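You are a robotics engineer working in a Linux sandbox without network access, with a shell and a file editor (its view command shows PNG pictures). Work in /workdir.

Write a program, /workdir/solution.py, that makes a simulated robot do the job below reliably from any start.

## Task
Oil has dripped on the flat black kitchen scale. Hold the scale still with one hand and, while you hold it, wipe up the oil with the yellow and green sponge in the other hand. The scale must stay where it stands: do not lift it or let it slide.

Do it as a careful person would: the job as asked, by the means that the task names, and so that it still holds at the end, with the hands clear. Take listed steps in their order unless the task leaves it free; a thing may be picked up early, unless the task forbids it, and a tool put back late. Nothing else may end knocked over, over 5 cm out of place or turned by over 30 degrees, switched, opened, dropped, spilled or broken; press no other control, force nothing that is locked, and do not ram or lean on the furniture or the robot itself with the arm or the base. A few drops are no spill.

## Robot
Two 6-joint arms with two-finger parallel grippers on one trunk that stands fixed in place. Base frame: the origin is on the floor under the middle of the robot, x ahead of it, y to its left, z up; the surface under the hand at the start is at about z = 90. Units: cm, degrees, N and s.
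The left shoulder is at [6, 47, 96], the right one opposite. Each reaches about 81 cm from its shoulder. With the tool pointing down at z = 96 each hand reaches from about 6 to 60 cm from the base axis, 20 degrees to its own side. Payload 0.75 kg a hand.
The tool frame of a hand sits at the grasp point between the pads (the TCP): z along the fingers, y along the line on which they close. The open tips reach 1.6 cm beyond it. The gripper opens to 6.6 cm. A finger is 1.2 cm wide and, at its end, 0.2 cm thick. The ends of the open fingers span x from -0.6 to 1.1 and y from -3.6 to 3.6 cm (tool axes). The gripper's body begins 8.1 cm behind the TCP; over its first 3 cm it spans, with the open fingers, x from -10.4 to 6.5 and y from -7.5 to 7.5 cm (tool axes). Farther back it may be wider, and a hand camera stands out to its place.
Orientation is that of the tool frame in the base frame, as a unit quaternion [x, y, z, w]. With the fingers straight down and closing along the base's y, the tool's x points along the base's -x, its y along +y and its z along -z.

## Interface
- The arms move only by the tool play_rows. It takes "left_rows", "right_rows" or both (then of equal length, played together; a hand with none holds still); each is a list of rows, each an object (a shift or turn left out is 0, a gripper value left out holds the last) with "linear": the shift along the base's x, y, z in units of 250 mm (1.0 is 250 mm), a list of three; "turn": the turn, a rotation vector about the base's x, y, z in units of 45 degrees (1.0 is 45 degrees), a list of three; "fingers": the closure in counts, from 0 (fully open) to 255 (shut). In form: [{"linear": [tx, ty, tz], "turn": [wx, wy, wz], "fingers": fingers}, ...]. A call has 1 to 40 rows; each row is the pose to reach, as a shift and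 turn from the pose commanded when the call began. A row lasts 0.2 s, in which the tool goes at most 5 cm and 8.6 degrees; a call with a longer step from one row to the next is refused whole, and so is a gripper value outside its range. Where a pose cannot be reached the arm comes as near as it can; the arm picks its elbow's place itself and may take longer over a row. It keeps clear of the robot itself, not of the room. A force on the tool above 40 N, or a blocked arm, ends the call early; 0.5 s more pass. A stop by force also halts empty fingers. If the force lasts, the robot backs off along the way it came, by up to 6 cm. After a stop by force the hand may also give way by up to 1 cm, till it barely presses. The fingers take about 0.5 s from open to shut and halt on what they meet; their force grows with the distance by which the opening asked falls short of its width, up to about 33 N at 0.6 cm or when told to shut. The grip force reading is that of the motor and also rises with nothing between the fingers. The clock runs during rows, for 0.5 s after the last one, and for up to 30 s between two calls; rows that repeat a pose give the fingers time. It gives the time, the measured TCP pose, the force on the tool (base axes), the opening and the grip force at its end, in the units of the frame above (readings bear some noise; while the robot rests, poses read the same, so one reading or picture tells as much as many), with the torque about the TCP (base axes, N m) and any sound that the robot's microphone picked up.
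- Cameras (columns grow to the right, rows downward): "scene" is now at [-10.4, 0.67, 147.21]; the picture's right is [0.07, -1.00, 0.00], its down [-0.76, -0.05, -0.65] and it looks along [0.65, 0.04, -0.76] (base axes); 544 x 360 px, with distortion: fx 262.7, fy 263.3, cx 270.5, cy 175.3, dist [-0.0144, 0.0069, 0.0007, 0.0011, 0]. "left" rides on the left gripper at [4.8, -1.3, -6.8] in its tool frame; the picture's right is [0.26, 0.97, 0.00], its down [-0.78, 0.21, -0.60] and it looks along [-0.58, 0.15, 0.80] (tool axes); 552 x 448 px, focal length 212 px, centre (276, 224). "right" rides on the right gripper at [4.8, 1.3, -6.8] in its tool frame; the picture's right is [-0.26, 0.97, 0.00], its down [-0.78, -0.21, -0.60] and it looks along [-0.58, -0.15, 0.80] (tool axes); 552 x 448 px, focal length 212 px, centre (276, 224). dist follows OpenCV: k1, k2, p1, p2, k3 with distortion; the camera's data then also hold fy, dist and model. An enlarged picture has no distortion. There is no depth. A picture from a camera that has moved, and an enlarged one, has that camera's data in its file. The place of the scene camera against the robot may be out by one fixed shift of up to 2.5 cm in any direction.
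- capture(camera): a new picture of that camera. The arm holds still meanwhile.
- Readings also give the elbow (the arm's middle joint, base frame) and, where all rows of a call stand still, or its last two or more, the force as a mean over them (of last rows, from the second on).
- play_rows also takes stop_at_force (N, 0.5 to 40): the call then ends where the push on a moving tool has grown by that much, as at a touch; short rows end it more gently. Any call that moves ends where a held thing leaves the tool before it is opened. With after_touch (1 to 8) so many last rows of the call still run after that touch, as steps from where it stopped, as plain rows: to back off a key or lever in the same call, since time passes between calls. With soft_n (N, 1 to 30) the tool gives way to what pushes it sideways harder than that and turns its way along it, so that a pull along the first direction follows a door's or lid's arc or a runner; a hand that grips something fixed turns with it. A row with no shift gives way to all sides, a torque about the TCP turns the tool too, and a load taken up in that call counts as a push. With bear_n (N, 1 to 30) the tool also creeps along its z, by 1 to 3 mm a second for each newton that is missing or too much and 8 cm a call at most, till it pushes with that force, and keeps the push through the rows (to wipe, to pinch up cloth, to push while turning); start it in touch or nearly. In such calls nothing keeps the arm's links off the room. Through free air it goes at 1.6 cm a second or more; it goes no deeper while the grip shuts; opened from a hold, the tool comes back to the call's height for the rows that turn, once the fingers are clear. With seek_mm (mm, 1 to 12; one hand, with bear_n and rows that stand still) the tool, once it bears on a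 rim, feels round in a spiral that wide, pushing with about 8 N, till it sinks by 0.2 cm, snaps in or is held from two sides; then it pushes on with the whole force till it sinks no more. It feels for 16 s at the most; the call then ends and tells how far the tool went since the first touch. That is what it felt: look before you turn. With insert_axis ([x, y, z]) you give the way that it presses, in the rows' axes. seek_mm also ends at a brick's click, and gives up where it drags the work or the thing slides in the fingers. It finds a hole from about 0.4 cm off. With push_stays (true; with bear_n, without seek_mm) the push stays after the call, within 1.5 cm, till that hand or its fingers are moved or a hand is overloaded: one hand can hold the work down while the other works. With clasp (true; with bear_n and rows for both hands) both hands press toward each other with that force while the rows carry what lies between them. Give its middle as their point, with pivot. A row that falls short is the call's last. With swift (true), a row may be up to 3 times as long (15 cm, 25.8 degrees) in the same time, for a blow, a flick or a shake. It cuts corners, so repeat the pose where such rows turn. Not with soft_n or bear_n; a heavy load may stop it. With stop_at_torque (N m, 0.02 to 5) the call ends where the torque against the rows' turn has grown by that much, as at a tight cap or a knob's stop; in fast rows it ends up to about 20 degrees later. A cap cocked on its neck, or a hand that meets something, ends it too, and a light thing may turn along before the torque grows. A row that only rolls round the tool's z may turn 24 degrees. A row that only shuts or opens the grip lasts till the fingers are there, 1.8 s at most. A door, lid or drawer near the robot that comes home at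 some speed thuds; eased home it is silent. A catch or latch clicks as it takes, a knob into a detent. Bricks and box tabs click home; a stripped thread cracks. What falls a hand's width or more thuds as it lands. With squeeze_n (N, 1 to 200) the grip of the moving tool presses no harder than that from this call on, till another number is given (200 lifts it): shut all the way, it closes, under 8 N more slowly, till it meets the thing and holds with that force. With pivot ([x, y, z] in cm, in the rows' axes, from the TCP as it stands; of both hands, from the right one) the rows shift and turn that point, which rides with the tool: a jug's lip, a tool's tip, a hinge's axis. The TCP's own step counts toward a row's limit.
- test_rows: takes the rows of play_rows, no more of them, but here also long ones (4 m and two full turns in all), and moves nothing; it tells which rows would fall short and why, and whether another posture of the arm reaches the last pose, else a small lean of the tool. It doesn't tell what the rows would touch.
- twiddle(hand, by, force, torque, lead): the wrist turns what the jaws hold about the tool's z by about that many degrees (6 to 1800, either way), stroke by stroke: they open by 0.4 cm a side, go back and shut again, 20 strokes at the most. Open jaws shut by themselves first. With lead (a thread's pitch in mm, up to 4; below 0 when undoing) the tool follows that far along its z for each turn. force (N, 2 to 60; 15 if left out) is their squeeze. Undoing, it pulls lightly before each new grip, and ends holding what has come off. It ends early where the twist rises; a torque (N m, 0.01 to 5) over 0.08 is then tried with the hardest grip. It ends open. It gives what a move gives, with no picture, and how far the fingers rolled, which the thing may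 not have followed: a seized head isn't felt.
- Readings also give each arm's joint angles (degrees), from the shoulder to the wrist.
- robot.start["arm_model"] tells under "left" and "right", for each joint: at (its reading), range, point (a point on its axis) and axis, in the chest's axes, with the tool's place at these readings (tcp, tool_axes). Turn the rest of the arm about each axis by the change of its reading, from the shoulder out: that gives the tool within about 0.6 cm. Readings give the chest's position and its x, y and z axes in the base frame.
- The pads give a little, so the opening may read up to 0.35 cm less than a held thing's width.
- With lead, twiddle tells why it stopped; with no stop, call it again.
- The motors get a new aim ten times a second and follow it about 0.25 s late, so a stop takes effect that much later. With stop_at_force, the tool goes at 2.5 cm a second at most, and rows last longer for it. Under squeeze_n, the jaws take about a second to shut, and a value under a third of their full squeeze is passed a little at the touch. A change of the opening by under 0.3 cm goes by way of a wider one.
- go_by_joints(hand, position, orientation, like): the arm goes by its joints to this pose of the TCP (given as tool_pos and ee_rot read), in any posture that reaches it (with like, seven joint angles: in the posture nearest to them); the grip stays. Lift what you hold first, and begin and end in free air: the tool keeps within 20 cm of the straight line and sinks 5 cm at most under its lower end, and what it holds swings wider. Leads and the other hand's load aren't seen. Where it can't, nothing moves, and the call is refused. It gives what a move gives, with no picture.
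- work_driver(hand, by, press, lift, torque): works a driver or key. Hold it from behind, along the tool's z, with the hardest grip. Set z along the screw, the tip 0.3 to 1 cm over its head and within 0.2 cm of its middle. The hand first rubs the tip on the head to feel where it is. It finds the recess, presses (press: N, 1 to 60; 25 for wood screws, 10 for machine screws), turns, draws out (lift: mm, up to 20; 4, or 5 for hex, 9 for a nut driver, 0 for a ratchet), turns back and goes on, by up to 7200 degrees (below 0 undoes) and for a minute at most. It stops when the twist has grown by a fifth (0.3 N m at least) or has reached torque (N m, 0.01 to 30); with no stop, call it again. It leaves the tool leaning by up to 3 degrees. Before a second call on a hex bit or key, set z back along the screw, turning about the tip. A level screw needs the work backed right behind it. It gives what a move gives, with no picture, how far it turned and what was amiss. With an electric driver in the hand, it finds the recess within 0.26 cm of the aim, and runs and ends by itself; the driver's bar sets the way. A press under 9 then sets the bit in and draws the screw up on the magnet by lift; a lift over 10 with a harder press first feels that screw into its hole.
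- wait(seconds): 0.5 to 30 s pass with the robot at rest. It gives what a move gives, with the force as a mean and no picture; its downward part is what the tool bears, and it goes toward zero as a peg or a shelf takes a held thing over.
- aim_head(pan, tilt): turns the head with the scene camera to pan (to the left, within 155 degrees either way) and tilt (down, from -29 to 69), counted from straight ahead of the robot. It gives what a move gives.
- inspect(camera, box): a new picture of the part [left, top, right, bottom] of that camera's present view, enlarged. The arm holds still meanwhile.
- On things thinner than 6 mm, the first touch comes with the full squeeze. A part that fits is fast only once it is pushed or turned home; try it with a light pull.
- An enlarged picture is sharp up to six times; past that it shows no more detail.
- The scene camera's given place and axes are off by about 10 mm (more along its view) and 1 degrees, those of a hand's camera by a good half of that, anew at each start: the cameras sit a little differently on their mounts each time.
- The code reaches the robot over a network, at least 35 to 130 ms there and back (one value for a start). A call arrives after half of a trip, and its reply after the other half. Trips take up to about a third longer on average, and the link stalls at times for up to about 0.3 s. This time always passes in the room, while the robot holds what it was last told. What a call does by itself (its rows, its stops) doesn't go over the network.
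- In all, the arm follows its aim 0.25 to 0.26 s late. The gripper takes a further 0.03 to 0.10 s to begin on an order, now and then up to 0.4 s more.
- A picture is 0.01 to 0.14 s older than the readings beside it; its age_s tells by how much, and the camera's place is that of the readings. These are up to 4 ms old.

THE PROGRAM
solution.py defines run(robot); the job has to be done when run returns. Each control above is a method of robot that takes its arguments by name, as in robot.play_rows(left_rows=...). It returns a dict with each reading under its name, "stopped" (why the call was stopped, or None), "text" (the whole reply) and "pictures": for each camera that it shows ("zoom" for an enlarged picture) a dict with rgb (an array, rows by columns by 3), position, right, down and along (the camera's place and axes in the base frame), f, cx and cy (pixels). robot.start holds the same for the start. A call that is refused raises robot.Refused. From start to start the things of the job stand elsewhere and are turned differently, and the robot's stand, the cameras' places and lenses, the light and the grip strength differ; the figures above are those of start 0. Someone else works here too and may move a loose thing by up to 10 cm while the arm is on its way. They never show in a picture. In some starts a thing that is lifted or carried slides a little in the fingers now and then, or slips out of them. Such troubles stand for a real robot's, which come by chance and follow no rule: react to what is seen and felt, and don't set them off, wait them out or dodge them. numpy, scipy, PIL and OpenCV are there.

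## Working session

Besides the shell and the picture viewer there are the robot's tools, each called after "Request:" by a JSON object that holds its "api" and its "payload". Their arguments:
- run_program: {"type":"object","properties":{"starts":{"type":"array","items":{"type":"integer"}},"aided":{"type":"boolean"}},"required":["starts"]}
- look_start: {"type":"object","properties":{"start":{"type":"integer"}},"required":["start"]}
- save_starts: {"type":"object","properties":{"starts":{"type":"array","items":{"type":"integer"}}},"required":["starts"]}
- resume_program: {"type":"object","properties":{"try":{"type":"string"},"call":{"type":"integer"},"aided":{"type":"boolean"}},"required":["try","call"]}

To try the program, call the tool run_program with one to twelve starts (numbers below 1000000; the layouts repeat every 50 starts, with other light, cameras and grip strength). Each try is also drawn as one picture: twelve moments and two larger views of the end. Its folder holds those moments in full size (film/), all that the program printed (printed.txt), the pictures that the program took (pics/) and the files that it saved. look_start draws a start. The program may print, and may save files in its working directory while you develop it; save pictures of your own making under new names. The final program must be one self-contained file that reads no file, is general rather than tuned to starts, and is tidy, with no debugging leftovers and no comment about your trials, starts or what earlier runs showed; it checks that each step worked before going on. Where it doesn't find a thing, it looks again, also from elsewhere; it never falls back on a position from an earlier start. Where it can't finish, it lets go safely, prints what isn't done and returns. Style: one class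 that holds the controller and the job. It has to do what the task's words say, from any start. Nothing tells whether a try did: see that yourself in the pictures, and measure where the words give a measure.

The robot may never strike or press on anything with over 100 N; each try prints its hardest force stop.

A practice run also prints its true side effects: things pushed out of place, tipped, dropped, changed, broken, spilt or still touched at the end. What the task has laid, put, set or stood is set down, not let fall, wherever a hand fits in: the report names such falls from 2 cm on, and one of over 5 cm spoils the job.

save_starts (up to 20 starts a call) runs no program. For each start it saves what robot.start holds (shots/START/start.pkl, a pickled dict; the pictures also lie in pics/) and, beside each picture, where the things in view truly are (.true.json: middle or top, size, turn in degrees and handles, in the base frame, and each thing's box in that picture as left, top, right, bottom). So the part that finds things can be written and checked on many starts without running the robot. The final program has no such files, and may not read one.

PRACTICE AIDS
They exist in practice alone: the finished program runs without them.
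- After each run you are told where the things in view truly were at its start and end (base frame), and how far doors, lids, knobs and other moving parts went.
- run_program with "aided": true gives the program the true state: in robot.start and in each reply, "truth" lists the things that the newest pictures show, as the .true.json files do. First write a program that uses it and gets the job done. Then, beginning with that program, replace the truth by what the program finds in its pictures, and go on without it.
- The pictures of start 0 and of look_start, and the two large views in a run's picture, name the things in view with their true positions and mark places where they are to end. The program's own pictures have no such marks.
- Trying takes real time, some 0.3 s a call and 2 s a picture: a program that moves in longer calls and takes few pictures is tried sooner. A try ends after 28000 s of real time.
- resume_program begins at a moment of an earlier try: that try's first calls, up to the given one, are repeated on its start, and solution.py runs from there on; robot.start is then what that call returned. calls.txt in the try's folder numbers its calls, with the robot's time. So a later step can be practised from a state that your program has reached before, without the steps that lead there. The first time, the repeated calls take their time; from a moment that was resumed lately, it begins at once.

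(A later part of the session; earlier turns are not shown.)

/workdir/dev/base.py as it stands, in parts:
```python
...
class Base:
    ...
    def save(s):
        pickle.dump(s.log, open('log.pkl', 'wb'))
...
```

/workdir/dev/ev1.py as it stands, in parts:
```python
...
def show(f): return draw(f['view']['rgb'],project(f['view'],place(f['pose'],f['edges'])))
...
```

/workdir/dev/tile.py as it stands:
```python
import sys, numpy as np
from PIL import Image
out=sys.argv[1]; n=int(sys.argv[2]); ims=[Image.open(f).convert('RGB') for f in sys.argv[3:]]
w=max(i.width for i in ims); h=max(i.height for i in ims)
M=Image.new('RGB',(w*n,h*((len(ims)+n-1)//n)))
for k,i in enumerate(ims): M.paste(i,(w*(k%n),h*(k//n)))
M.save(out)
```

```bash
cd /workdir; cut -c1-200 runs/009_start0/log.txt | head -150
```

```text
1 2.2 move<park<prepare l [ 28.13  32.86 110.14] st 43.2 F [8.8, -7.1, 7.7] gap 6.6 0.0 -  
2 capture prepare left
    true [('sponge', [47.0, -7.9, 91.6]), ('kitchen s', [43.0, 10.0, 90.9])]
    calibrate (array([-0.78, -0.27,  0.28]), np.float64(1.0))
3 5.4 move<park<prepare r [ 28.11 -39.77 109.84] st 41.3 F [4.7, 0.6, -3.9] gap 6.6 0.1 -  
4 capture prepare right
    true [('sponge', [47.0, -7.9, 91.6]), ('kitchen s', [43.0, 10.0, 90.9])]
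    calibrate (array([ 0.21, -0.32, -0.27]), np.float64(1.0))
5 aim_head views<locate_scale<hold_scale 
    true [('sponge', [47.0, -7.9, 91.6]), ('kitchen s', [43.0, 10.0, 90.9])]
6 capture views<locate_scale<hold_scale scene
    true [('sponge', [47.0, -7.9, 91.6]), ('kitchen s', [43.0, 10.0, 90.9])]
    fit_scale [ 44.63   9.61  92.17 270.06] tip [ 0.29 -0.16] sc 1.00 seen 1.00 m 0.00
    find_scale 0.8038617763451249
7 inspect close_view<locate_scale<hold_scale scene
    true [('sponge', [47.0, -7.9, 91.6]), ('kitchen s', [43.0, 10.0, 90.9])]
    fit_scale [ 44.72   9.68  92.76 270.09] tip [ 0.4  -0.47] sc 1.00 seen 1.00 m 0.00
    find_oil [(19.59, array([0.05, 2.25]), array([5.8, 4.9]))]
    choose_tilt 49
    choose_hold (array([-6.6, -8.7,  0. ]), np.float64(-50.68790222706255))
8 10.9 move<hold_scale l [ 35.12  17.35 106.49] st 38.7 F [0.9, 0.1, 6.0] gap 0.0 22.6 -  
9 capture hold_scale left
    true [('sponge', [47.0, -7.9, 91.6]), ('kitchen s', [43.0, 10.0, 90.9])]
    fit_scale [ 42.84   9.9   91.33 270.01] tip [-1.82  0.68] sc 0.93 seen 0.83 m 0.00
    find_scale 0.627882441928377
10 12.4 move<hold_scale l [33.52 17.35 98.68] st 33.0 F [0.8, -0.5, 6.5] gap 0.0 22.7 -  
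11 capture hold_scale left
    true [('sponge', [47.0, -7.9, 91.6]), ('kitchen s', [43.0, 10.0, 90.9])]
    fit_scale [ 42.87   9.78  91.46 269.47] tip [-1.57  0.03] sc 1.00 seen 0.71 m 0.00
12 14.2 move<hold_scale l [33.46 17.11 93.84] st 30.7 F [0.3, -1.2, 6.4] gap 0.0 22.7 -  
13 17.5 press<hold_scale l [33.66 16.96 92.88] st 30.1 F [-2.6, 4.5, 16.2] gap 0.0 22.4 H  
    choose_tilt 46
14 aim_head views<locate_sponge<take_sponge 
    true [('sponge', [47.0, -7.9, 91.6]), ('kitchen s', [43.0, 10.0, 90.9])]
15 capture views<locate_sponge<take_sponge scene
    true [('sponge', [47.0, -7.9, 91.6]), ('kitchen s', [43.0, 10.0, 90.9])]
    find_sponge [ 47.88  -8.54  94.33 101.03] tip [ 0.13 -0.05] sc 1.00 seen 1.00 m 0.00
    choose_grasp 101.02782495952565
16 23.1 move<take_sponge r [ 49.24 -16.5  103.16] st 53.3 F [-18.8, -5.5, -4.8] gap 6.6 0.1 H  
17 capture sight_sponge<take_sponge right
    true [('sponge', [47.0, -7.9, 91.6]), ('kitchen s', [43.0, 10.0, 90.9])]
    find_sponge [ 47.05  -8.47  93.96 101.43] tip [0.38 1.47] sc 1.00 seen 1.00 m 0.00
18 24.8 move<take_sponge r [ 47.97 -12.78  99.07] st 51.7 F [2.7, -1.7, 5.0] gap 6.6 0.1 H  
19 capture sight_sponge<take_sponge right
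    true [('sponge', [47.0, -7.9, 91.6]), ('kitchen s', [43.0, 10.0, 90.9])]
    find_sponge [ 46.96  -8.35  93.72 101.42] tip [0.39 1.63] sc 1.00 seen 1.00 m 0.00
20 26.5 move<take_sponge r [ 47.47 -10.68  95.86] st 51.3 F [-0.1, -2.8, 4.0] gap 6.6 0.1 H  
21 capture sight_sponge<take_sponge right
    true [('sponge', [47.0, -7.9, 91.6]), ('kitchen s', [43.0, 10.0, 90.9])]
    find_sponge [ 46.95  -8.27  93.52 101.42] tip [0.33 1.69] sc 0.99 seen 1.00 m 0.00
22 28.5 move<take_sponge r [46.89 -8.46 92.86] st 50.9 F [3.1, -0.5, 6.2] gap 6.6 0.2 H  
23 32.4 take_sponge r [46.91 -8.31 92.73] st 50.9 F [7.9, 2.5, 7.7] gap 4.0 7.9 H  
24 33.8 move<rise<take_sponge r [46.66 -8.47 93.75] st 51.6 F [2.4, 2.3, -7.6] gap 3.5 7.9 H  
25 35.1 move<rise<take_sponge r [47.04 -8.2  96.35] st 51.9 F [0.9, 0.6, -7.8] gap 3.16 8.5 H  
26 37.5 move<stand_by r [36.09 -3.49 97.32] st 41.8 F [9.4, 14.4, -2.7] gap 2.88 9.3 H  
27 inspect close_view<oil_left scene
    true [('sponge', [36.4, -3.1, 95.6]), ('kitchen s', [43.0, 10.0, 90.9])]
    fit_scale [ 44.77   9.65  92.79 270.1 ] tip [ 0.41 -0.48] sc 0.94 seen 1.00 m 0.00
    find_oil [(19.62, array([0.04, 2.21]), array([5.8, 4.9]))]
28 39.8 move<wipe_round r [44.7   5.69 97.79] st 52.9 F [-13.2, -15.7, -2.4] gap 2.82 9.8 H  
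29 40.8 move<wipe_round r [45.05  5.85 96.4 ] st 53.3 F [-12.3, -16.9, -2.6] gap 2.82 9.8 H  
30 42.0 move<wipe_round r [45.2   6.01 95.35] st 53.0 F [1.6, 3.5, 6.4] gap 2.82 10.3 H  
31 44.1 press<wipe_round r [45.29  6.05 94.96] st 52.8 F [3.0, 3.5, 8.9] gap 2.85 11.1 H  
32 48.7 press<wipe_round r [44.2   7.31 94.17] st 52.7 F [2.8, 14.6, 9.5] gap 2.91 13.0 H  
33 49.9 move<rise<stand_by r [44.45  6.54 94.42] st 52.9 F [0.7, 6.3, 1.3] gap 2.88 11.9 H  
34 51.1 move<rise<stand_by r [44.86  6.65 95.44] st 53.4 F [-6.0, -7.8, -5.2] gap 2.82 10.6 H  
35 52.2 move<rise<stand_by r [44.51  7.31 95.86] st 53.4 F [4.8, 5.3, -4.7] gap 2.82 10.4 H  
36 54.4 move<stand_by r [35.9  -3.72 97.07] st 41.0 F [10.6, 13.9, -2.3] gap 2.82 9.3 H  
37 inspect close_view<oil_left scene
    true [('sponge', [36.2, -3.2, 95.4]), ('kitchen s', [43.1, 9.9, 90.9])]
    fit_scale [ 44.78   9.63  92.76 270.12] tip [ 0.42 -0.46] sc 0.94 seen 1.00 m 0.00
    find_oil []
>> Done: wiping up the oil.
38 55.5 move<stand_by<return_sponge r [35.79 -3.63 97.05] st 40.8 F [7.8, 9.4, 0.1] gap 2.82 9.8 H  
39 57.9 move<return_sponge r [46.74 -8.08 97.43] st 52.3 F [-18.1, -8.2, -1.8] gap 2.82 9.7 H  
40 58.9 move<return_sponge r [47.18 -8.41 96.84] st 52.1 F [-2.2, -1.6, 3.9] gap 2.82 9.9 H  
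41 60.5 move<return_sponge r [46.99 -8.23 93.52] st 51.3 F [1.6, -0.3, 6.2] gap 2.82 10.3 H  
42 62.2 press<return_sponge r [46.97 -8.26 93.43] st 51.2 F [-0.5, -1.3, 6.6] gap 2.82 10.4 H  
43 64.7 return_sponge r [46.97 -8.25 93.45] st 51.3 F [-2.5, -1.3, -0.7] gap 6.6 0.1 H  
44 67.0 move<return_sponge r [ 47.85 -13.75  97.04] st 51.3 F [5.2, 2.9, -6.9] gap 6.6 0.0 H  
45 68.4 move<return_sponge r [ 48.35 -14.04  99.6 ] st 51.7 F [2.9, 3.1, -8.3] gap 6.6 0.0 H  
46 capture sight_sponge<return_sponge right
    true [('sponge', [48.8, -12.0, 91.6]), ('kitchen s', [43.1, 9.9, 90.9])]
    find_sponge [ 48.66 -12.31  93.52 137.58] tip [-0.72  1.98] sc 0.99 seen 0.99 m 0.00
>> Setback: the sponge does not lie where it was expected.
47 69.8 move<rise<park r [ 48.39 -13.96 102.11] st 52.7 F [1.2, 2.5, -7.9] gap 6.6 0.1 H  
48 73.9 move<park<take_sponge r [ 28.3  -39.75 112.13] st 43.3 F [8.2, 3.7, 2.9] gap 6.6 0.0 H  
49 74.9 move<park<take_sponge r [ 27.96 -40.29 110.16] st 41.2 F [10.0, 3.9, 7.7] gap 6.6 0.1 H  
50 aim_head views<locate_sponge<take_sponge 
    true [('sponge', [48.8, -12.0, 91.6]), ('kitchen s', [43.1, 9.9, 90.9])]
51 capture views<locate_sponge<take_sponge scene
    true [('sponge', [48.8, -12.0, 91.6]), ('kitchen s', [43.1, 9.9, 90.9])]
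    find_sponge [ 49.64 -12.95  94.03 137.32] tip [-0.17  0.14] sc 1.00 seen 1.00 m 0.00
52 81.4 move<take_sponge<return_sponge r [ 47.91 -20.43 103.31] st 59.3 F [-16.4, -5.7, -2.6] gap 6.6 0.0 H  
53 capture sight_sponge<take_sponge<return_sponge right
    true [('sponge', [48.8, -12.0, 91.6]), ('kitchen s', [43.1, 9.9, 90.9])]
    find_sponge [ 48.65 -12.34  93.65 137.26] tip [-1.03  1.62] sc 0.99 seen 1.00 m 0.00
54 83.3 move<take_sponge<return_sponge r [ 48.94 -16.67  98.55] st 59.2 F [-8.7, -3.6, 2.1] gap 6.6 0.1 H  
55 capture sight_sponge<take_sponge<return_sponge right
    true [('sponge', [48.8, -12.0, 91.6]), ('kitchen s', [43.1, 9.9, 90.9])]
    find_sponge [ 48.73 -12.36  93.56 137.22] tip [-1.22  1.73] sc 0.99 seen 1.00 m 0.00
56 85.1 move<take_sponge<return_sponge r [ 49.28 -14.89  96.42] st 59.3 F [-20.7, -12.3, 4.3] gap 6.6 0.1 H  
57 86.1 move<take_sponge<return_sponge r [ 49.16 -14.53  95.98] st 59.4 F [-11.8, -7.5, 6.5] gap 6.6 0.1 H  
58 capture sight_sponge<take_sponge<return_sponge right
    true [('sponge', [48.8, -12.0, 91.6]), ('kitchen s', [43.1, 9.9, 90.9])]
    find_sponge [ 49.01 -12.5   93.49 137.67] tip [-1.78  1.21] sc 0.75 seen 0.87 m 0.00
59 87.2 move<take_sponge<return_sponge r [ 48.82 -14.54  94.92] st 59.3 F [2.4, 0.9, 4.3] gap 6.6 0.0 H  
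60 88.2 move<take_sponge<return_sponge r [ 48.72 -14.78  94.36] st 59.2 F [24.8, 11.2, 3.9] gap 6.6 0.0 H  
61 capture sight_sponge<take_sponge<return_sponge right
    true [('sponge', [48.8, -12.1, 91.6]), ('kitchen s', [43.1, 9.9, 90.9])]
    find_sponge None
>> Setback: the sponge does not lie where it was expected.
62 90.3 move<rise<park r [ 47.42 -15.59 100.61] st 59.6 F [1.8, 1.4, -7.2] gap 6.6 0.2 H  
63 91.3 move<rise<park r [ 47.03 -15.64 102.34] st 59.5 F [31.7, 11.9, 4.8] gap 6.6 0.0 H  
64 96.5 move<park<take_sponge r [ 27.97 -39.86 112.09] st 43.4 F [8.0, 2.1, 1.4] gap 6.6 0.1 H  
65 97.4 move<park<take_sponge r [ 27.73 -40.11 110.11] st 41.1 F [10.2, 4.2, 7.2] gap 6.6 0.0 H  
66 aim_head views<locate_sponge<take_sponge 
    true [('sponge', [48.5, -12.3, 91.6]), ('kitchen s', [43.1, 9.9, 90.9])]
67 capture views<locate_sponge<take_sponge scene
    true [('sponge', [48.5, -12.3, 91.6]), ('kitchen s', [43.1, 9.9, 90.9])]
    find_sponge [ 49.21 -13.25  94.13 135.87] tip [-0.19  0.16] sc 1.00 seen 1.00 m 0.00
68 103.8 move<take_sponge<return_sponge r [ 48.47 -20.57 103.15] st 59.4 F [-27.7, -9.0, -7.6] gap 6.6 0.1 H  
69 capture sight_sponge<take_sponge<return_sponge right
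    true [('sponge', [48.5, -12.3, 91.6]), ('kitchen s', [43.1, 9.9, 90.9])]
    find_sponge [ 48.38 -12.64  93.69 135.86] tip [-0.93  1.63] sc 0.99 seen 1.00 m 0.00
70 105.8 move<take_sponge<return_sponge r [ 49.31 -16.75  98.79] st 59.3 F [-3.5, -2.2, 3.0] gap 6.6 0.0 H  
71 capture sight_sponge<take_sponge<return_sponge right
    true [('sponge', [48.5, -12.3, 91.6]), ('kitchen s', [43.1, 9.9, 90.9])]
    find_sponge [ 48.46 -12.73  93.68 135.92] tip [-0.84  1.95] sc 0.99 seen 1.00 m 0.00
72 107.5 move<take_sponge<return_sponge r [ 49.34 -14.84  95.61] st 59.3 F [-24.7, -11.7, -2.8] gap 6.6 0.1 H  
73 capture sight_sponge<take_sponge<return_sponge right
    true [('sponge', [48.5, -12.3, 91.6]), ('kitchen s', [43.1, 9.9, 90.9])]
    find_sponge None
>> Setback: the sponge does not lie where it was expected.
74 109.4 move<rise<park r [ 47.89 -15.33  99.59] st 59.3 F [2.9, 0.6, -7.7] gap 6.6 0.1 H  
75 110.6 move<rise<park r [ 47.59 -15.3  102.1 ] st 59.5 F [2.1, 1.4, -8.2] gap 6.6 0.1 H  
76 115.8 move<park<take_sponge r [ 28.01 -40.05 112.41] st 43.6 F [11.3, 3.2, 7.0] gap 6.6 0.0 H  
77 116.8 move<park<take_sponge r [ 27.89 -40.11 109.99] st 41.1 F [10.6, 5.3, 7.3] gap 6.6 0.1 H  
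78 aim_head views<locate_sponge<take_sponge 
    true [('sponge', [48.5, -12.3, 91.6]), ('kitchen s', [43.2, 9.9, 90.9])]
79 capture views<locate_sponge<take_sponge scene
    true [('sponge', [48.5, -12.3, 91.6]), ('kitchen s', [43.2, 9.9, 90.9])]
    find_sponge [ 49.34 -13.19  94.01 135.84] tip [-0.09  0.15] sc 1.00 seen 1.00 m 0.00
80 123.5 move<take_sponge<return_sponge r [ 48.46 -20.54 103.3 ] st 59.5 F [-28.0, -7.9, -7.2] gap 6.6 0.0 H  
81 capture sight_sponge<take_sponge<return_sponge right
    true [('sponge', [48.5, -12.3, 91.6]), ('kitchen s', [43.2, 9.9, 90.9])]
    find_sponge [ 48.36 -12.65  93.7  135.86] tip [-0.92  1.73] sc 0.99 seen 1.00 m 0.00
82 125.3 move<take_sponge<return_sponge r [ 49.25 -16.76  98.51] st 59.3 F [-16.8, -6.4, -0.4] gap 6.6 0.1 H  
83 capture sight_sponge<take_sponge<return_sponge right
    true [('sponge', [48.5, -12.3, 91.6]), ('kitchen s', [43.2, 9.9, 90.9])]
```

View /workdir/runs/009_start0/film.png

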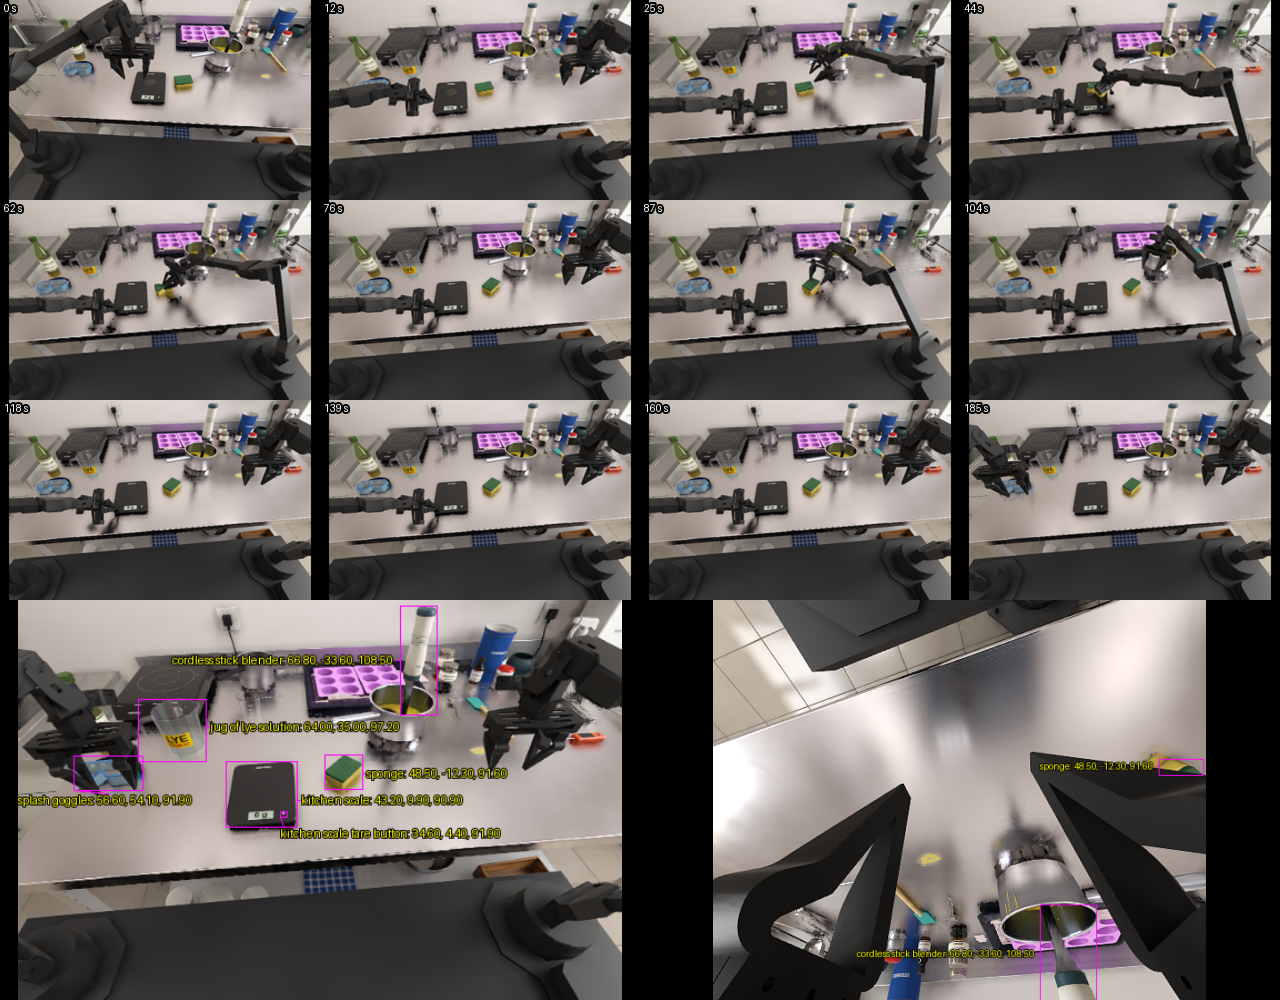

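```bash
cd /workdir; grep -v "^    true" runs/009_start23/log.txt | cut -c1-170 | head -42; echo; grep -v "^    true" runs/009_start19/log.txt | cut -c1-170 | head -75; grep -v "^    true" runs/009_start19/log.txt | cut -c1-170 | tail -22
```

```text
1 2.4 move<park<prepare l [ 28.22  32.71 110.13] st 43.2 F [10.1, -6.9, 5.2] gap 6.59 0.0 -  
2 capture prepare left
    calibrate (array([-0.47,  0.49,  0.38]), np.float64(0.9326923076923077))
3 5.6 move<park<prepare r [ 28.1  -39.92 109.99] st 41.3 F [-4.2, -2.9, -9.2] gap 6.59 0.1 -  
4 capture prepare right
    calibrate (array([-0.09,  0.23,  0.23]), np.float64(1.0))
5 aim_head views<locate_scale<hold_scale 
6 capture views<locate_scale<hold_scale scene
    fit_scale [49.62 12.18 93.   60.16] tip [0.06 0.24] sc 0.99 seen 1.00 m 0.00
    find_scale 0.664867092113759
7 inspect close_view<locate_scale<hold_scale scene
    fit_scale [50.79 10.72 94.21 61.7 ] tip [-1.21 -0.91] sc 0.97 seen 1.00 m 0.00
    find_oil [(19.04, array([0.05, 2.41]), array([5.4, 4.9]))]
    choose_tilt 50
    choose_hold (array([6.2, 9.1, 0. ]), np.float64(-63.71579335042199))
8 10.7 move<hold_scale l [ 44.92  22.   106.59] st 44.2 F [0.6, 1.9, 4.7] gap 0.0 23.3 -  
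9 capture hold_scale left
    fit_scale [49.09 10.27 91.72 60.8 ] tip [-2.24 -1.13] sc 0.93 seen 0.89 m 0.00
    find_scale 0.6745237106161869
10 12.2 move<hold_scale l [43.7  20.87 98.86] st 39.5 F [2.4, 0.3, 6.2] gap 0.0 23.9 -  
11 capture hold_scale left
    fit_scale [49.42 10.05 92.2  60.86] tip [-1.88 -3.9 ] sc 0.99 seen 0.65 m 0.00
12 13.9 move<hold_scale l [43.92 20.72 94.73] st 38.1 F [1.1, 0.0, 6.3] gap 0.0 23.3 -  
13 17.3 press<hold_scale l [44.12 20.58 92.93] st 37.3 F [-1.5, 1.8, 12.7] gap 0.0 23.2 H  
    choose_tilt 50
14 aim_head views<locate_sponge<take_sponge 
15 capture views<locate_sponge<take_sponge scene
    find_sponge [ 42.33 -18.67  96.19 170.61] tip [ 0.05 -0.29] sc 1.00 seen 1.00 m 0.00
    choose_grasp 350.61115784232925
16 21.0 move<take_sponge r [ 33.33 -17.54 103.18] st 39.6 F [-3.6, -13.2, -3.1] gap 6.59 0.0 H  
17 capture sight_sponge<take_sponge right
    find_sponge [ 41.79 -21.2   93.51 164.99] tip [-3.06 -2.34] sc 1.00 seen 1.00 m 0.00
18 22.9 move<take_sponge r [ 36.94 -19.48  98.88] st 38.6 F [-0.6, 2.0, 6.5] gap 6.59 0.1 H  
19 23.9 move<take_sponge r [ 36.82 -19.95  98.04] st 38.0 F [0.4, 3.6, 5.3] gap 6.59 0.2 H  
20 capture sight_sponge<take_sponge right
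    find_sponge [ 42.05 -21.19  93.27 164.47] tip [-3.1  -1.35] sc 1.00 seen 1.00 m 0.00
21 25.6 move<take_sponge r [ 39.22 -20.47  95.54] st 37.6 F [-1.0, 2.5, 6.9] gap 6.59 0.0 H  
22 capture sight_sponge<take_sponge right
    find_sponge None
>> Setback: the sponge does not lie where it was expected.
23 27.5 move<rise<park r [ 39.31 -20.47 100.26] st 40.1 F [0.7, -0.7, -9.4] gap 6.59 0.1 H  
24 28.7 move<rise<park r [ 39.27 -20.51 101.92] st 40.2 F [0.7, 0.7, -9.0] gap 6.59 0.0 H  

1 2.4 move<park<prepare l [ 28.2   32.81 110.34] st 43.3 F [9.8, -7.2, 5.7] gap 6.6 0.2 -  
2 capture prepare left
    calibrate (array([-1.25,  0.39,  0.75]), np.float64(0.8653846153846154))
3 5.0 move<park<prepare r [ 28.37 -39.93 110.04] st 41.4 F [11.8, 6.1, 5.4] gap 6.6 0.1 -  
4 capture prepare right
    calibrate (array([ 0.33, -0.21, -0.67]), np.float64(1.0))
5 aim_head views<locate_scale<hold_scale 
6 capture views<locate_scale<hold_scale scene
    fit_scale [ 39.86   4.26  94.92 104.13] tip [ 0.18 -0.04] sc 1.00 seen 1.00 m 0.00
    find_scale 0.7214427022274326
7 inspect close_view<locate_scale<hold_scale scene
    fit_scale [ 40.66   4.23  96.07 104.05] tip [ 0.11 -0.95] sc 0.84 seen 1.00 m 0.00
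    find_oil [(20.2, array([-0.14,  2.32]), array([5.5, 4.7]))]
    choose_tilt 32
    choose_hold (array([ 6.6, -2.9,  0. ]), np.float64(-89.83622678233374))
8 9.2 move<hold_scale l [ 41.32  13.08 105.65] st 48.2 F [-11.9, 8.7, -3.8] gap 0.0 25.5 -  
9 capture hold_scale left
    fit_scale [ 41.59   4.11  91.37 101.98] tip [-1.38  0.87] sc 0.96 seen 0.40 m 0.00
    find_scale 0.43196672834831906
10 10.7 move<hold_scale l [43.22 11.91 99.18] st 46.9 F [1.4, -1.0, 5.7] gap 0.0 26.1 -  
11 capture hold_scale left
    fit_scale [ 41.94   3.94  91.66 100.75] tip [-2.33 -0.4 ] sc 0.98 seen 0.36 m 0.00
12 12.6 move<hold_scale l [43.66 11.81 94.12] st 45.9 F [1.5, 0.2, 6.1] gap 0.0 26.2 -  
13 15.9 press<hold_scale l [43.78 11.66 92.87] st 45.4 F [1.0, 2.9, 14.6] gap 0.0 25.5 H  
    choose_tilt 32
14 aim_head views<locate_sponge<take_sponge 
15 capture views<locate_sponge<take_sponge scene
    find_sponge [ 24.76 -19.57  98.29 135.52] tip [-0.43 -0.28] sc 1.00 seen 1.00 m 0.00
    choose_grasp 135.51669674411616
16 22.2 move<take_sponge r [ 27.53 -22.92 103.78] st 41.9 F [-10.6, -6.8, -5.1] gap 6.6 0.0 H  
17 capture sight_sponge<take_sponge right
    find_sponge [ 27.78 -19.71  94.66 133.28] tip [ 0.36 -1.46] sc 0.99 seen 1.00 m 0.00
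18 23.9 move<take_sponge r [ 29.68 -21.65  99.52] st 41.3 F [1.4, 0.7, 6.1] gap 6.6 0.1 H  
19 capture sight_sponge<take_sponge right
    find_sponge [ 28.03 -19.64  94.35 133.14] tip [-0.33 -2.31] sc 1.00 seen 1.00 m 0.00
20 25.6 move<take_sponge r [ 29.23 -20.72  96.53] st 40.1 F [1.9, -0.5, 6.4] gap 6.6 0.0 H  
21 capture sight_sponge<take_sponge right
    find_sponge [ 28.03 -19.61  94.22 132.85] tip [-0.59 -2.4 ] sc 0.98 seen 0.96 m 0.00
22 27.5 move<take_sponge r [ 28.22 -19.6   93.43] st 38.5 F [1.4, -0.9, 5.6] gap 6.6 0.1 H  
23 31.6 take_sponge r [ 28.11 -19.48  93.29] st 38.4 F [0.4, -1.5, 4.8] gap 3.84 8.1 H  
24 33.4 move<rise<take_sponge r [ 27.84 -19.7   95.21] st 39.3 F [4.7, 3.7, -6.2] gap 3.29 8.2 H  
25 35.2 move<rise<take_sponge r [ 28.   -19.56  96.34] st 39.4 F [4.0, 1.1, -5.8] gap 2.98 9.3 H  
26 38.8 move<stand_by r [ 31.06 -10.04  97.48] st 39.1 F [-6.1, -11.2, -1.8] gap 2.88 9.2 H  
27 39.8 move<stand_by r [30.8  -9.51 96.81] st 38.5 F [0.0, 1.2, 5.2] gap 2.88 10.1 H  
28 inspect close_view<oil_left scene
    fit_scale [ 43.17   4.79  95.25 104.27] tip [-0.13 -0.12] sc 0.42 seen 1.00 m 0.00
29 42.0 move<rise<park l [43.81 11.75 98.6 ] st 48.2 F [-0.1, -0.8, -8.6] gap 0.0 25.9 -  
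30 43.4 move<rise<park l [ 43.85  11.63 102.15] st 48.6 F [-1.2, -0.7, -7.7] gap 0.0 25.3 -  
31 46.2 move<park<oil_left l [ 28.49  32.51 111.81] st 44.6 F [11.2, -5.6, 5.5] gap 6.57 0.2 -  
>> Setback: the scale is not seen where it stood.
32 47.1 move<stand_by<hold_scale r [30.86 -9.95 96.16] st 38.1 F [1.6, 4.6, 3.9] gap 2.88 9.1 -  
33 aim_head views<locate_scale<hold_scale 
34 capture views<locate_scale<hold_scale scene
    fit_scale [ 39.99   4.28  94.79 103.9 ] tip [ 0.2  -0.02] sc 0.96 seen 1.00 m 0.00
    find_scale 0.5373781872801876
35 inspect close_view<locate_scale<hold_scale scene
    fit_scale [ 40.74   4.34  96.09 103.92] tip [ 0.26 -0.99] sc 0.81 seen 1.00 m 0.00
    find_oil [(20.13, array([-0.11,  2.36]), array([5.5, 4.6]))]
    choose_hold (array([ 6.6, -2.9,  0. ]), np.float64(-89.6634715378099))
36 51.1 move<hold_scale l [ 41.25  13.56 106.01] st 48.2 F [-12.0, 8.7, -4.8] gap 0.0 24.8 -  
37 52.0 move<hold_scale l [ 41.9   12.44 106.06] st 49.0 F [-12.6, 8.5, -4.4] gap 0.0 25.1 -  
38 capture hold_scale left
    fit_scale [ 41.68   4.15  91.35 102.  ] tip [-1.32  0.75] sc 0.96 seen 0.42 m 0.00
    find_scale 0.4314603946346965
39 53.5 move<hold_scale l [43.18 11.59 99.15] st 47.0 F [2.3, -1.7, 6.4] gap 0.0 25.0 -  
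40 capture hold_scale left
    fit_scale [ 41.96   3.89  91.67 100.6 ] tip [-2.35 -0.37] sc 0.98 seen 0.34 m 0.00
41 55.5 move<hold_scale l [43.57 12.08 94.08] st 45.5 F [1.4, -1.3, 6.6] gap 0.0 25.5 -  
42 58.8 press<hold_scale l [43.66 11.96 92.88] st 44.9 F [0.2, 1.2, 14.1] gap 0.0 25.3 H  
43 59.8 move<stand_by r [ 30.86 -10.07  96.03] st 38.0 F [-3.4, -7.0, -2.9] gap 2.88 9.9 H  
44 inspect close_view<oil_left scene
    fit_scale [ 42.94   4.63  95.11 104.35] tip [-0.28  0.05] sc 0.43 seen 1.00 m 0.00
45 62.1 move<rise<park l [43.67 12.13 98.67] st 47.8 F [-1.0, 0.3, -9.7] gap 0.0 24.9 -  
46 63.4 move<rise<park l [ 43.87  11.91 102.14] st 48.4 F [-0.3, -0.5, -9.1] gap 0.0 25.0 -  
47 66.2 move<park<oil_left l [ 28.2   32.83 111.9 ] st 44.4 F [10.7, -6.0, 6.2] gap 6.57 0.1 -  
104 136.9 press<hold_scale l [44.   11.9  92.87] st 45.3 F [0.0, 2.5, 14.7] gap 0.0 23.1 H  
105 137.9 move<stand_by r [30.98 -9.97 96.48] st 38.1 F [4.8, 6.6, 1.7] gap 2.88 10.0 H  
106 inspect close_view<oil_left scene
    fit_scale [ 43.21   4.78  95.24 104.2 ] tip [-0.1  -0.13] sc 0.43 seen 1.00 m 0.00
107 140.1 move<rise<park l [44.08 12.06 98.81] st 48.2 F [0.1, 0.3, -8.9] gap 0.0 22.4 -  
108 141.5 move<rise<park l [ 44.15  11.86 101.9 ] st 48.7 F [1.6, -0.5, -8.4] gap 0.0 22.3 -  
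109 144.2 move<park<oil_left l [ 28.2   32.84 111.96] st 44.4 F [11.0, -5.1, 6.9] gap 6.57 0.0 -  
>> Setback: the scale is not seen where it stood.
>> Not done: wiping up the oil.
110 145.2 move<stand_by<return_sponge r [ 30.77 -10.08  96.31] st 38.1 F [-4.9, -4.1, -4.8] gap 2.88 9.7 -  
111 148.3 move<return_sponge r [ 27.99 -19.43  96.98] st 39.8 F [-12.3, -5.8, -1.5] gap 2.85 10.1 -  
112 149.7 move<return_sponge r [ 28.29 -19.65  94.69] st 38.9 F [1.1, 0.1, 5.8] gap 2.85 10.0 -  
113 150.7 move<return_sponge r [ 28.1  -19.55  93.86] st 38.6 F [-3.2, -1.9, 5.2] gap 2.88 9.9 -  
114 152.4 press<return_sponge r [ 28.09 -19.5   93.74] st 38.6 F [2.9, 1.3, 6.7] gap 2.88 10.9 -  
115 154.0 return_sponge r [ 28.06 -19.57  93.66] st 38.6 F [-0.4, -2.0, 4.4] gap 6.57 0.1 -  
116 156.1 move<return_sponge r [ 30.19 -22.23  98.91] st 41.7 F [0.7, 1.9, -9.5] gap 6.57 0.1 -  
117 capture sight_sponge<return_sponge right
    find_sponge [ 27.9  -19.91  94.43 129.93] tip [-0.25 -2.11] sc 1.00 seen 1.00 m 0.00
>> Done: putting the sponge back.
118 157.6 move<rise<park r [ 30.32 -22.18 102.  ] st 43.3 F [1.9, 1.3, -8.7] gap 6.57 0.0 -  
119 162.6 move<park<clear_hands r [ 28.21 -39.7  111.02] st 42.5 F [-3.4, 0.2, -8.9] gap 6.57 0.0 -  
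>> Done: taking the hands away.
```

```bash
cd /workdir; ls runs/009_start23/pics | head -30 | tr '\n' ' '; python dev/tile.py dev/t.png 3 runs/009_start23/pics/{017,020,022}_right.png runs/009_start19/pics/{007_zoom,028_zoom,011_left}.png runs/009_start0/pics/{027_zoom,037_zoom,046_right}.png
```

```text
000_left.json 000_left.png 000_right.json 000_right.png 000_scene.json 000_scene.png 002_left.json 002_left.png 005_right.json 005_right.png 007_scene.json 007_scene.png 008_zoom.json 008_zoom.png 010_left.json 010_left.png 012_left.json 012_left.png 018_scene.json 018_scene.png 020_right.json 020_right.png 024_right.json 024_right.png 026_right.json 026_right.png 032_scene.json 032_scene.png 034_right.json 034_right.png Traceback (most recent call last):
  File "/workdir/dev/tile.py", line 3, in <module>
    out=sys.argv[1]; n=int(sys.argv[2]); ims=[Image.open(f).convert('RGB') for f in sys.argv[3:]]
                                              ~~~~~~~~~~^^^
    fp = builtins.open(filename, "rb")
FileNotFoundError: [Errno 2] No such file or directory: 'runs/009_start23/pics/017_right.png'
```

View /workdir/dev/t.png

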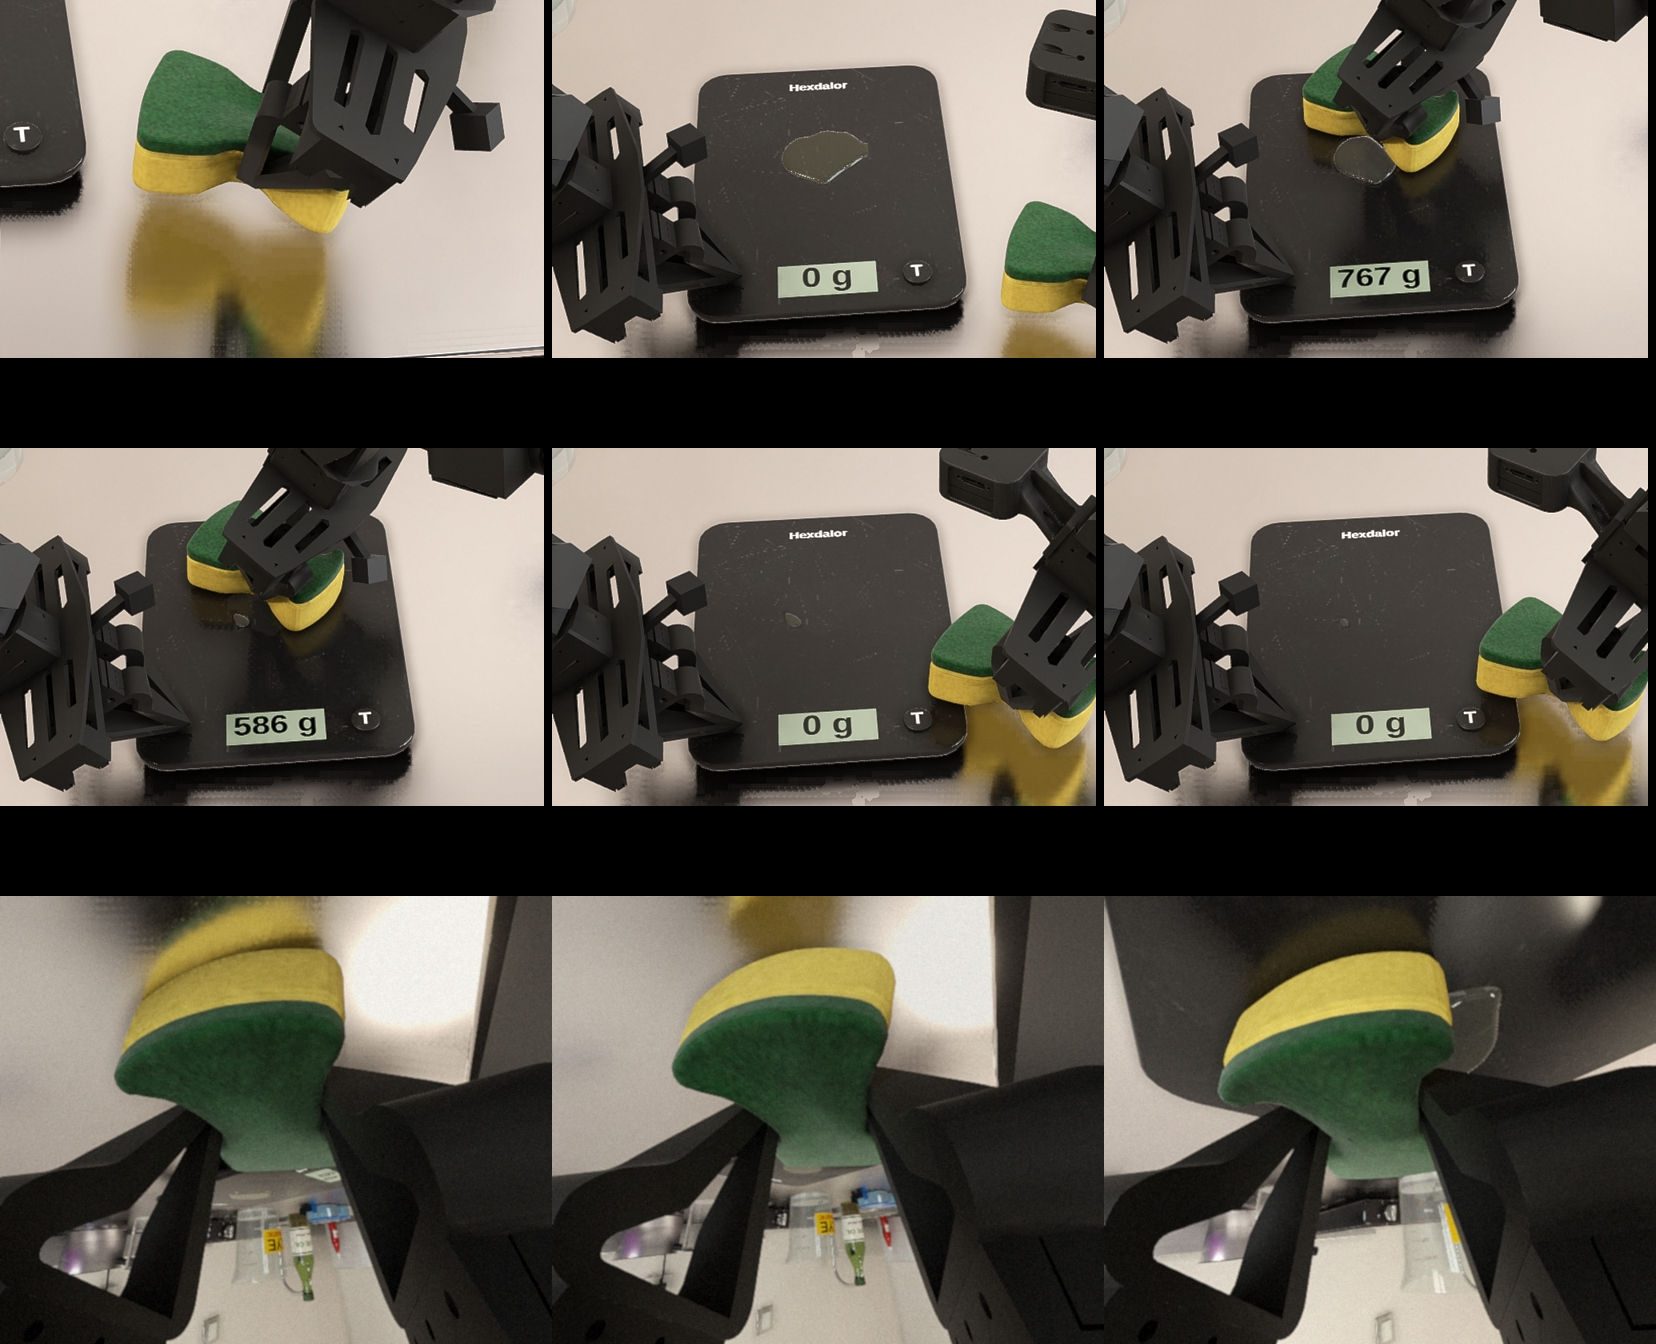

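```bash
cd /workdir; cat > dev/show.py <<'E'
# usage: show.py ncols run:cam:i,j,k ...   (i-th picture of that camera, 0 = first taken by anyone)
import sys, glob
from PIL import Image, ImageDraw
n=int(sys.argv[1]); ims=[]
for a in sys.argv[2:]:
    run,cam,idx=a.split(':'); r,s=run.split('_'); fs=sorted(glob.glob(f'runs/{int(r):03d}_start{s}/pics/*_{cam}.png'))
    for f in (fs if idx=='*' else [fs[int(i)] for i in idx.split(',')]):
        im=Image.open(f).convert('RGB'); ImageDraw.Draw(im).text((4,4),run+' '+f.split('/')[-1],fill=(255,0,255)); ims.append(im)
w=max(i.width for i in ims); h=max(i.height for i in ims)
M=Image.new('RGB',(w*n,h*((len(ims)+n-1)//n)))
for k,i in enumerate(ims): M.paste(i,(w*(k%n),h*(k//n)))
if M.width>1700: M=M.resize((1700,M.height*1700//M.width),Image.LANCZOS)
M.save('dev/t.png')
E
python dev/show.py 3 9_23:right:2,3,4 9_19:zoom:0,1 9_19:left:3 9_0:zoom:1,2 9_0:right:5
```

```text
(no output)
```

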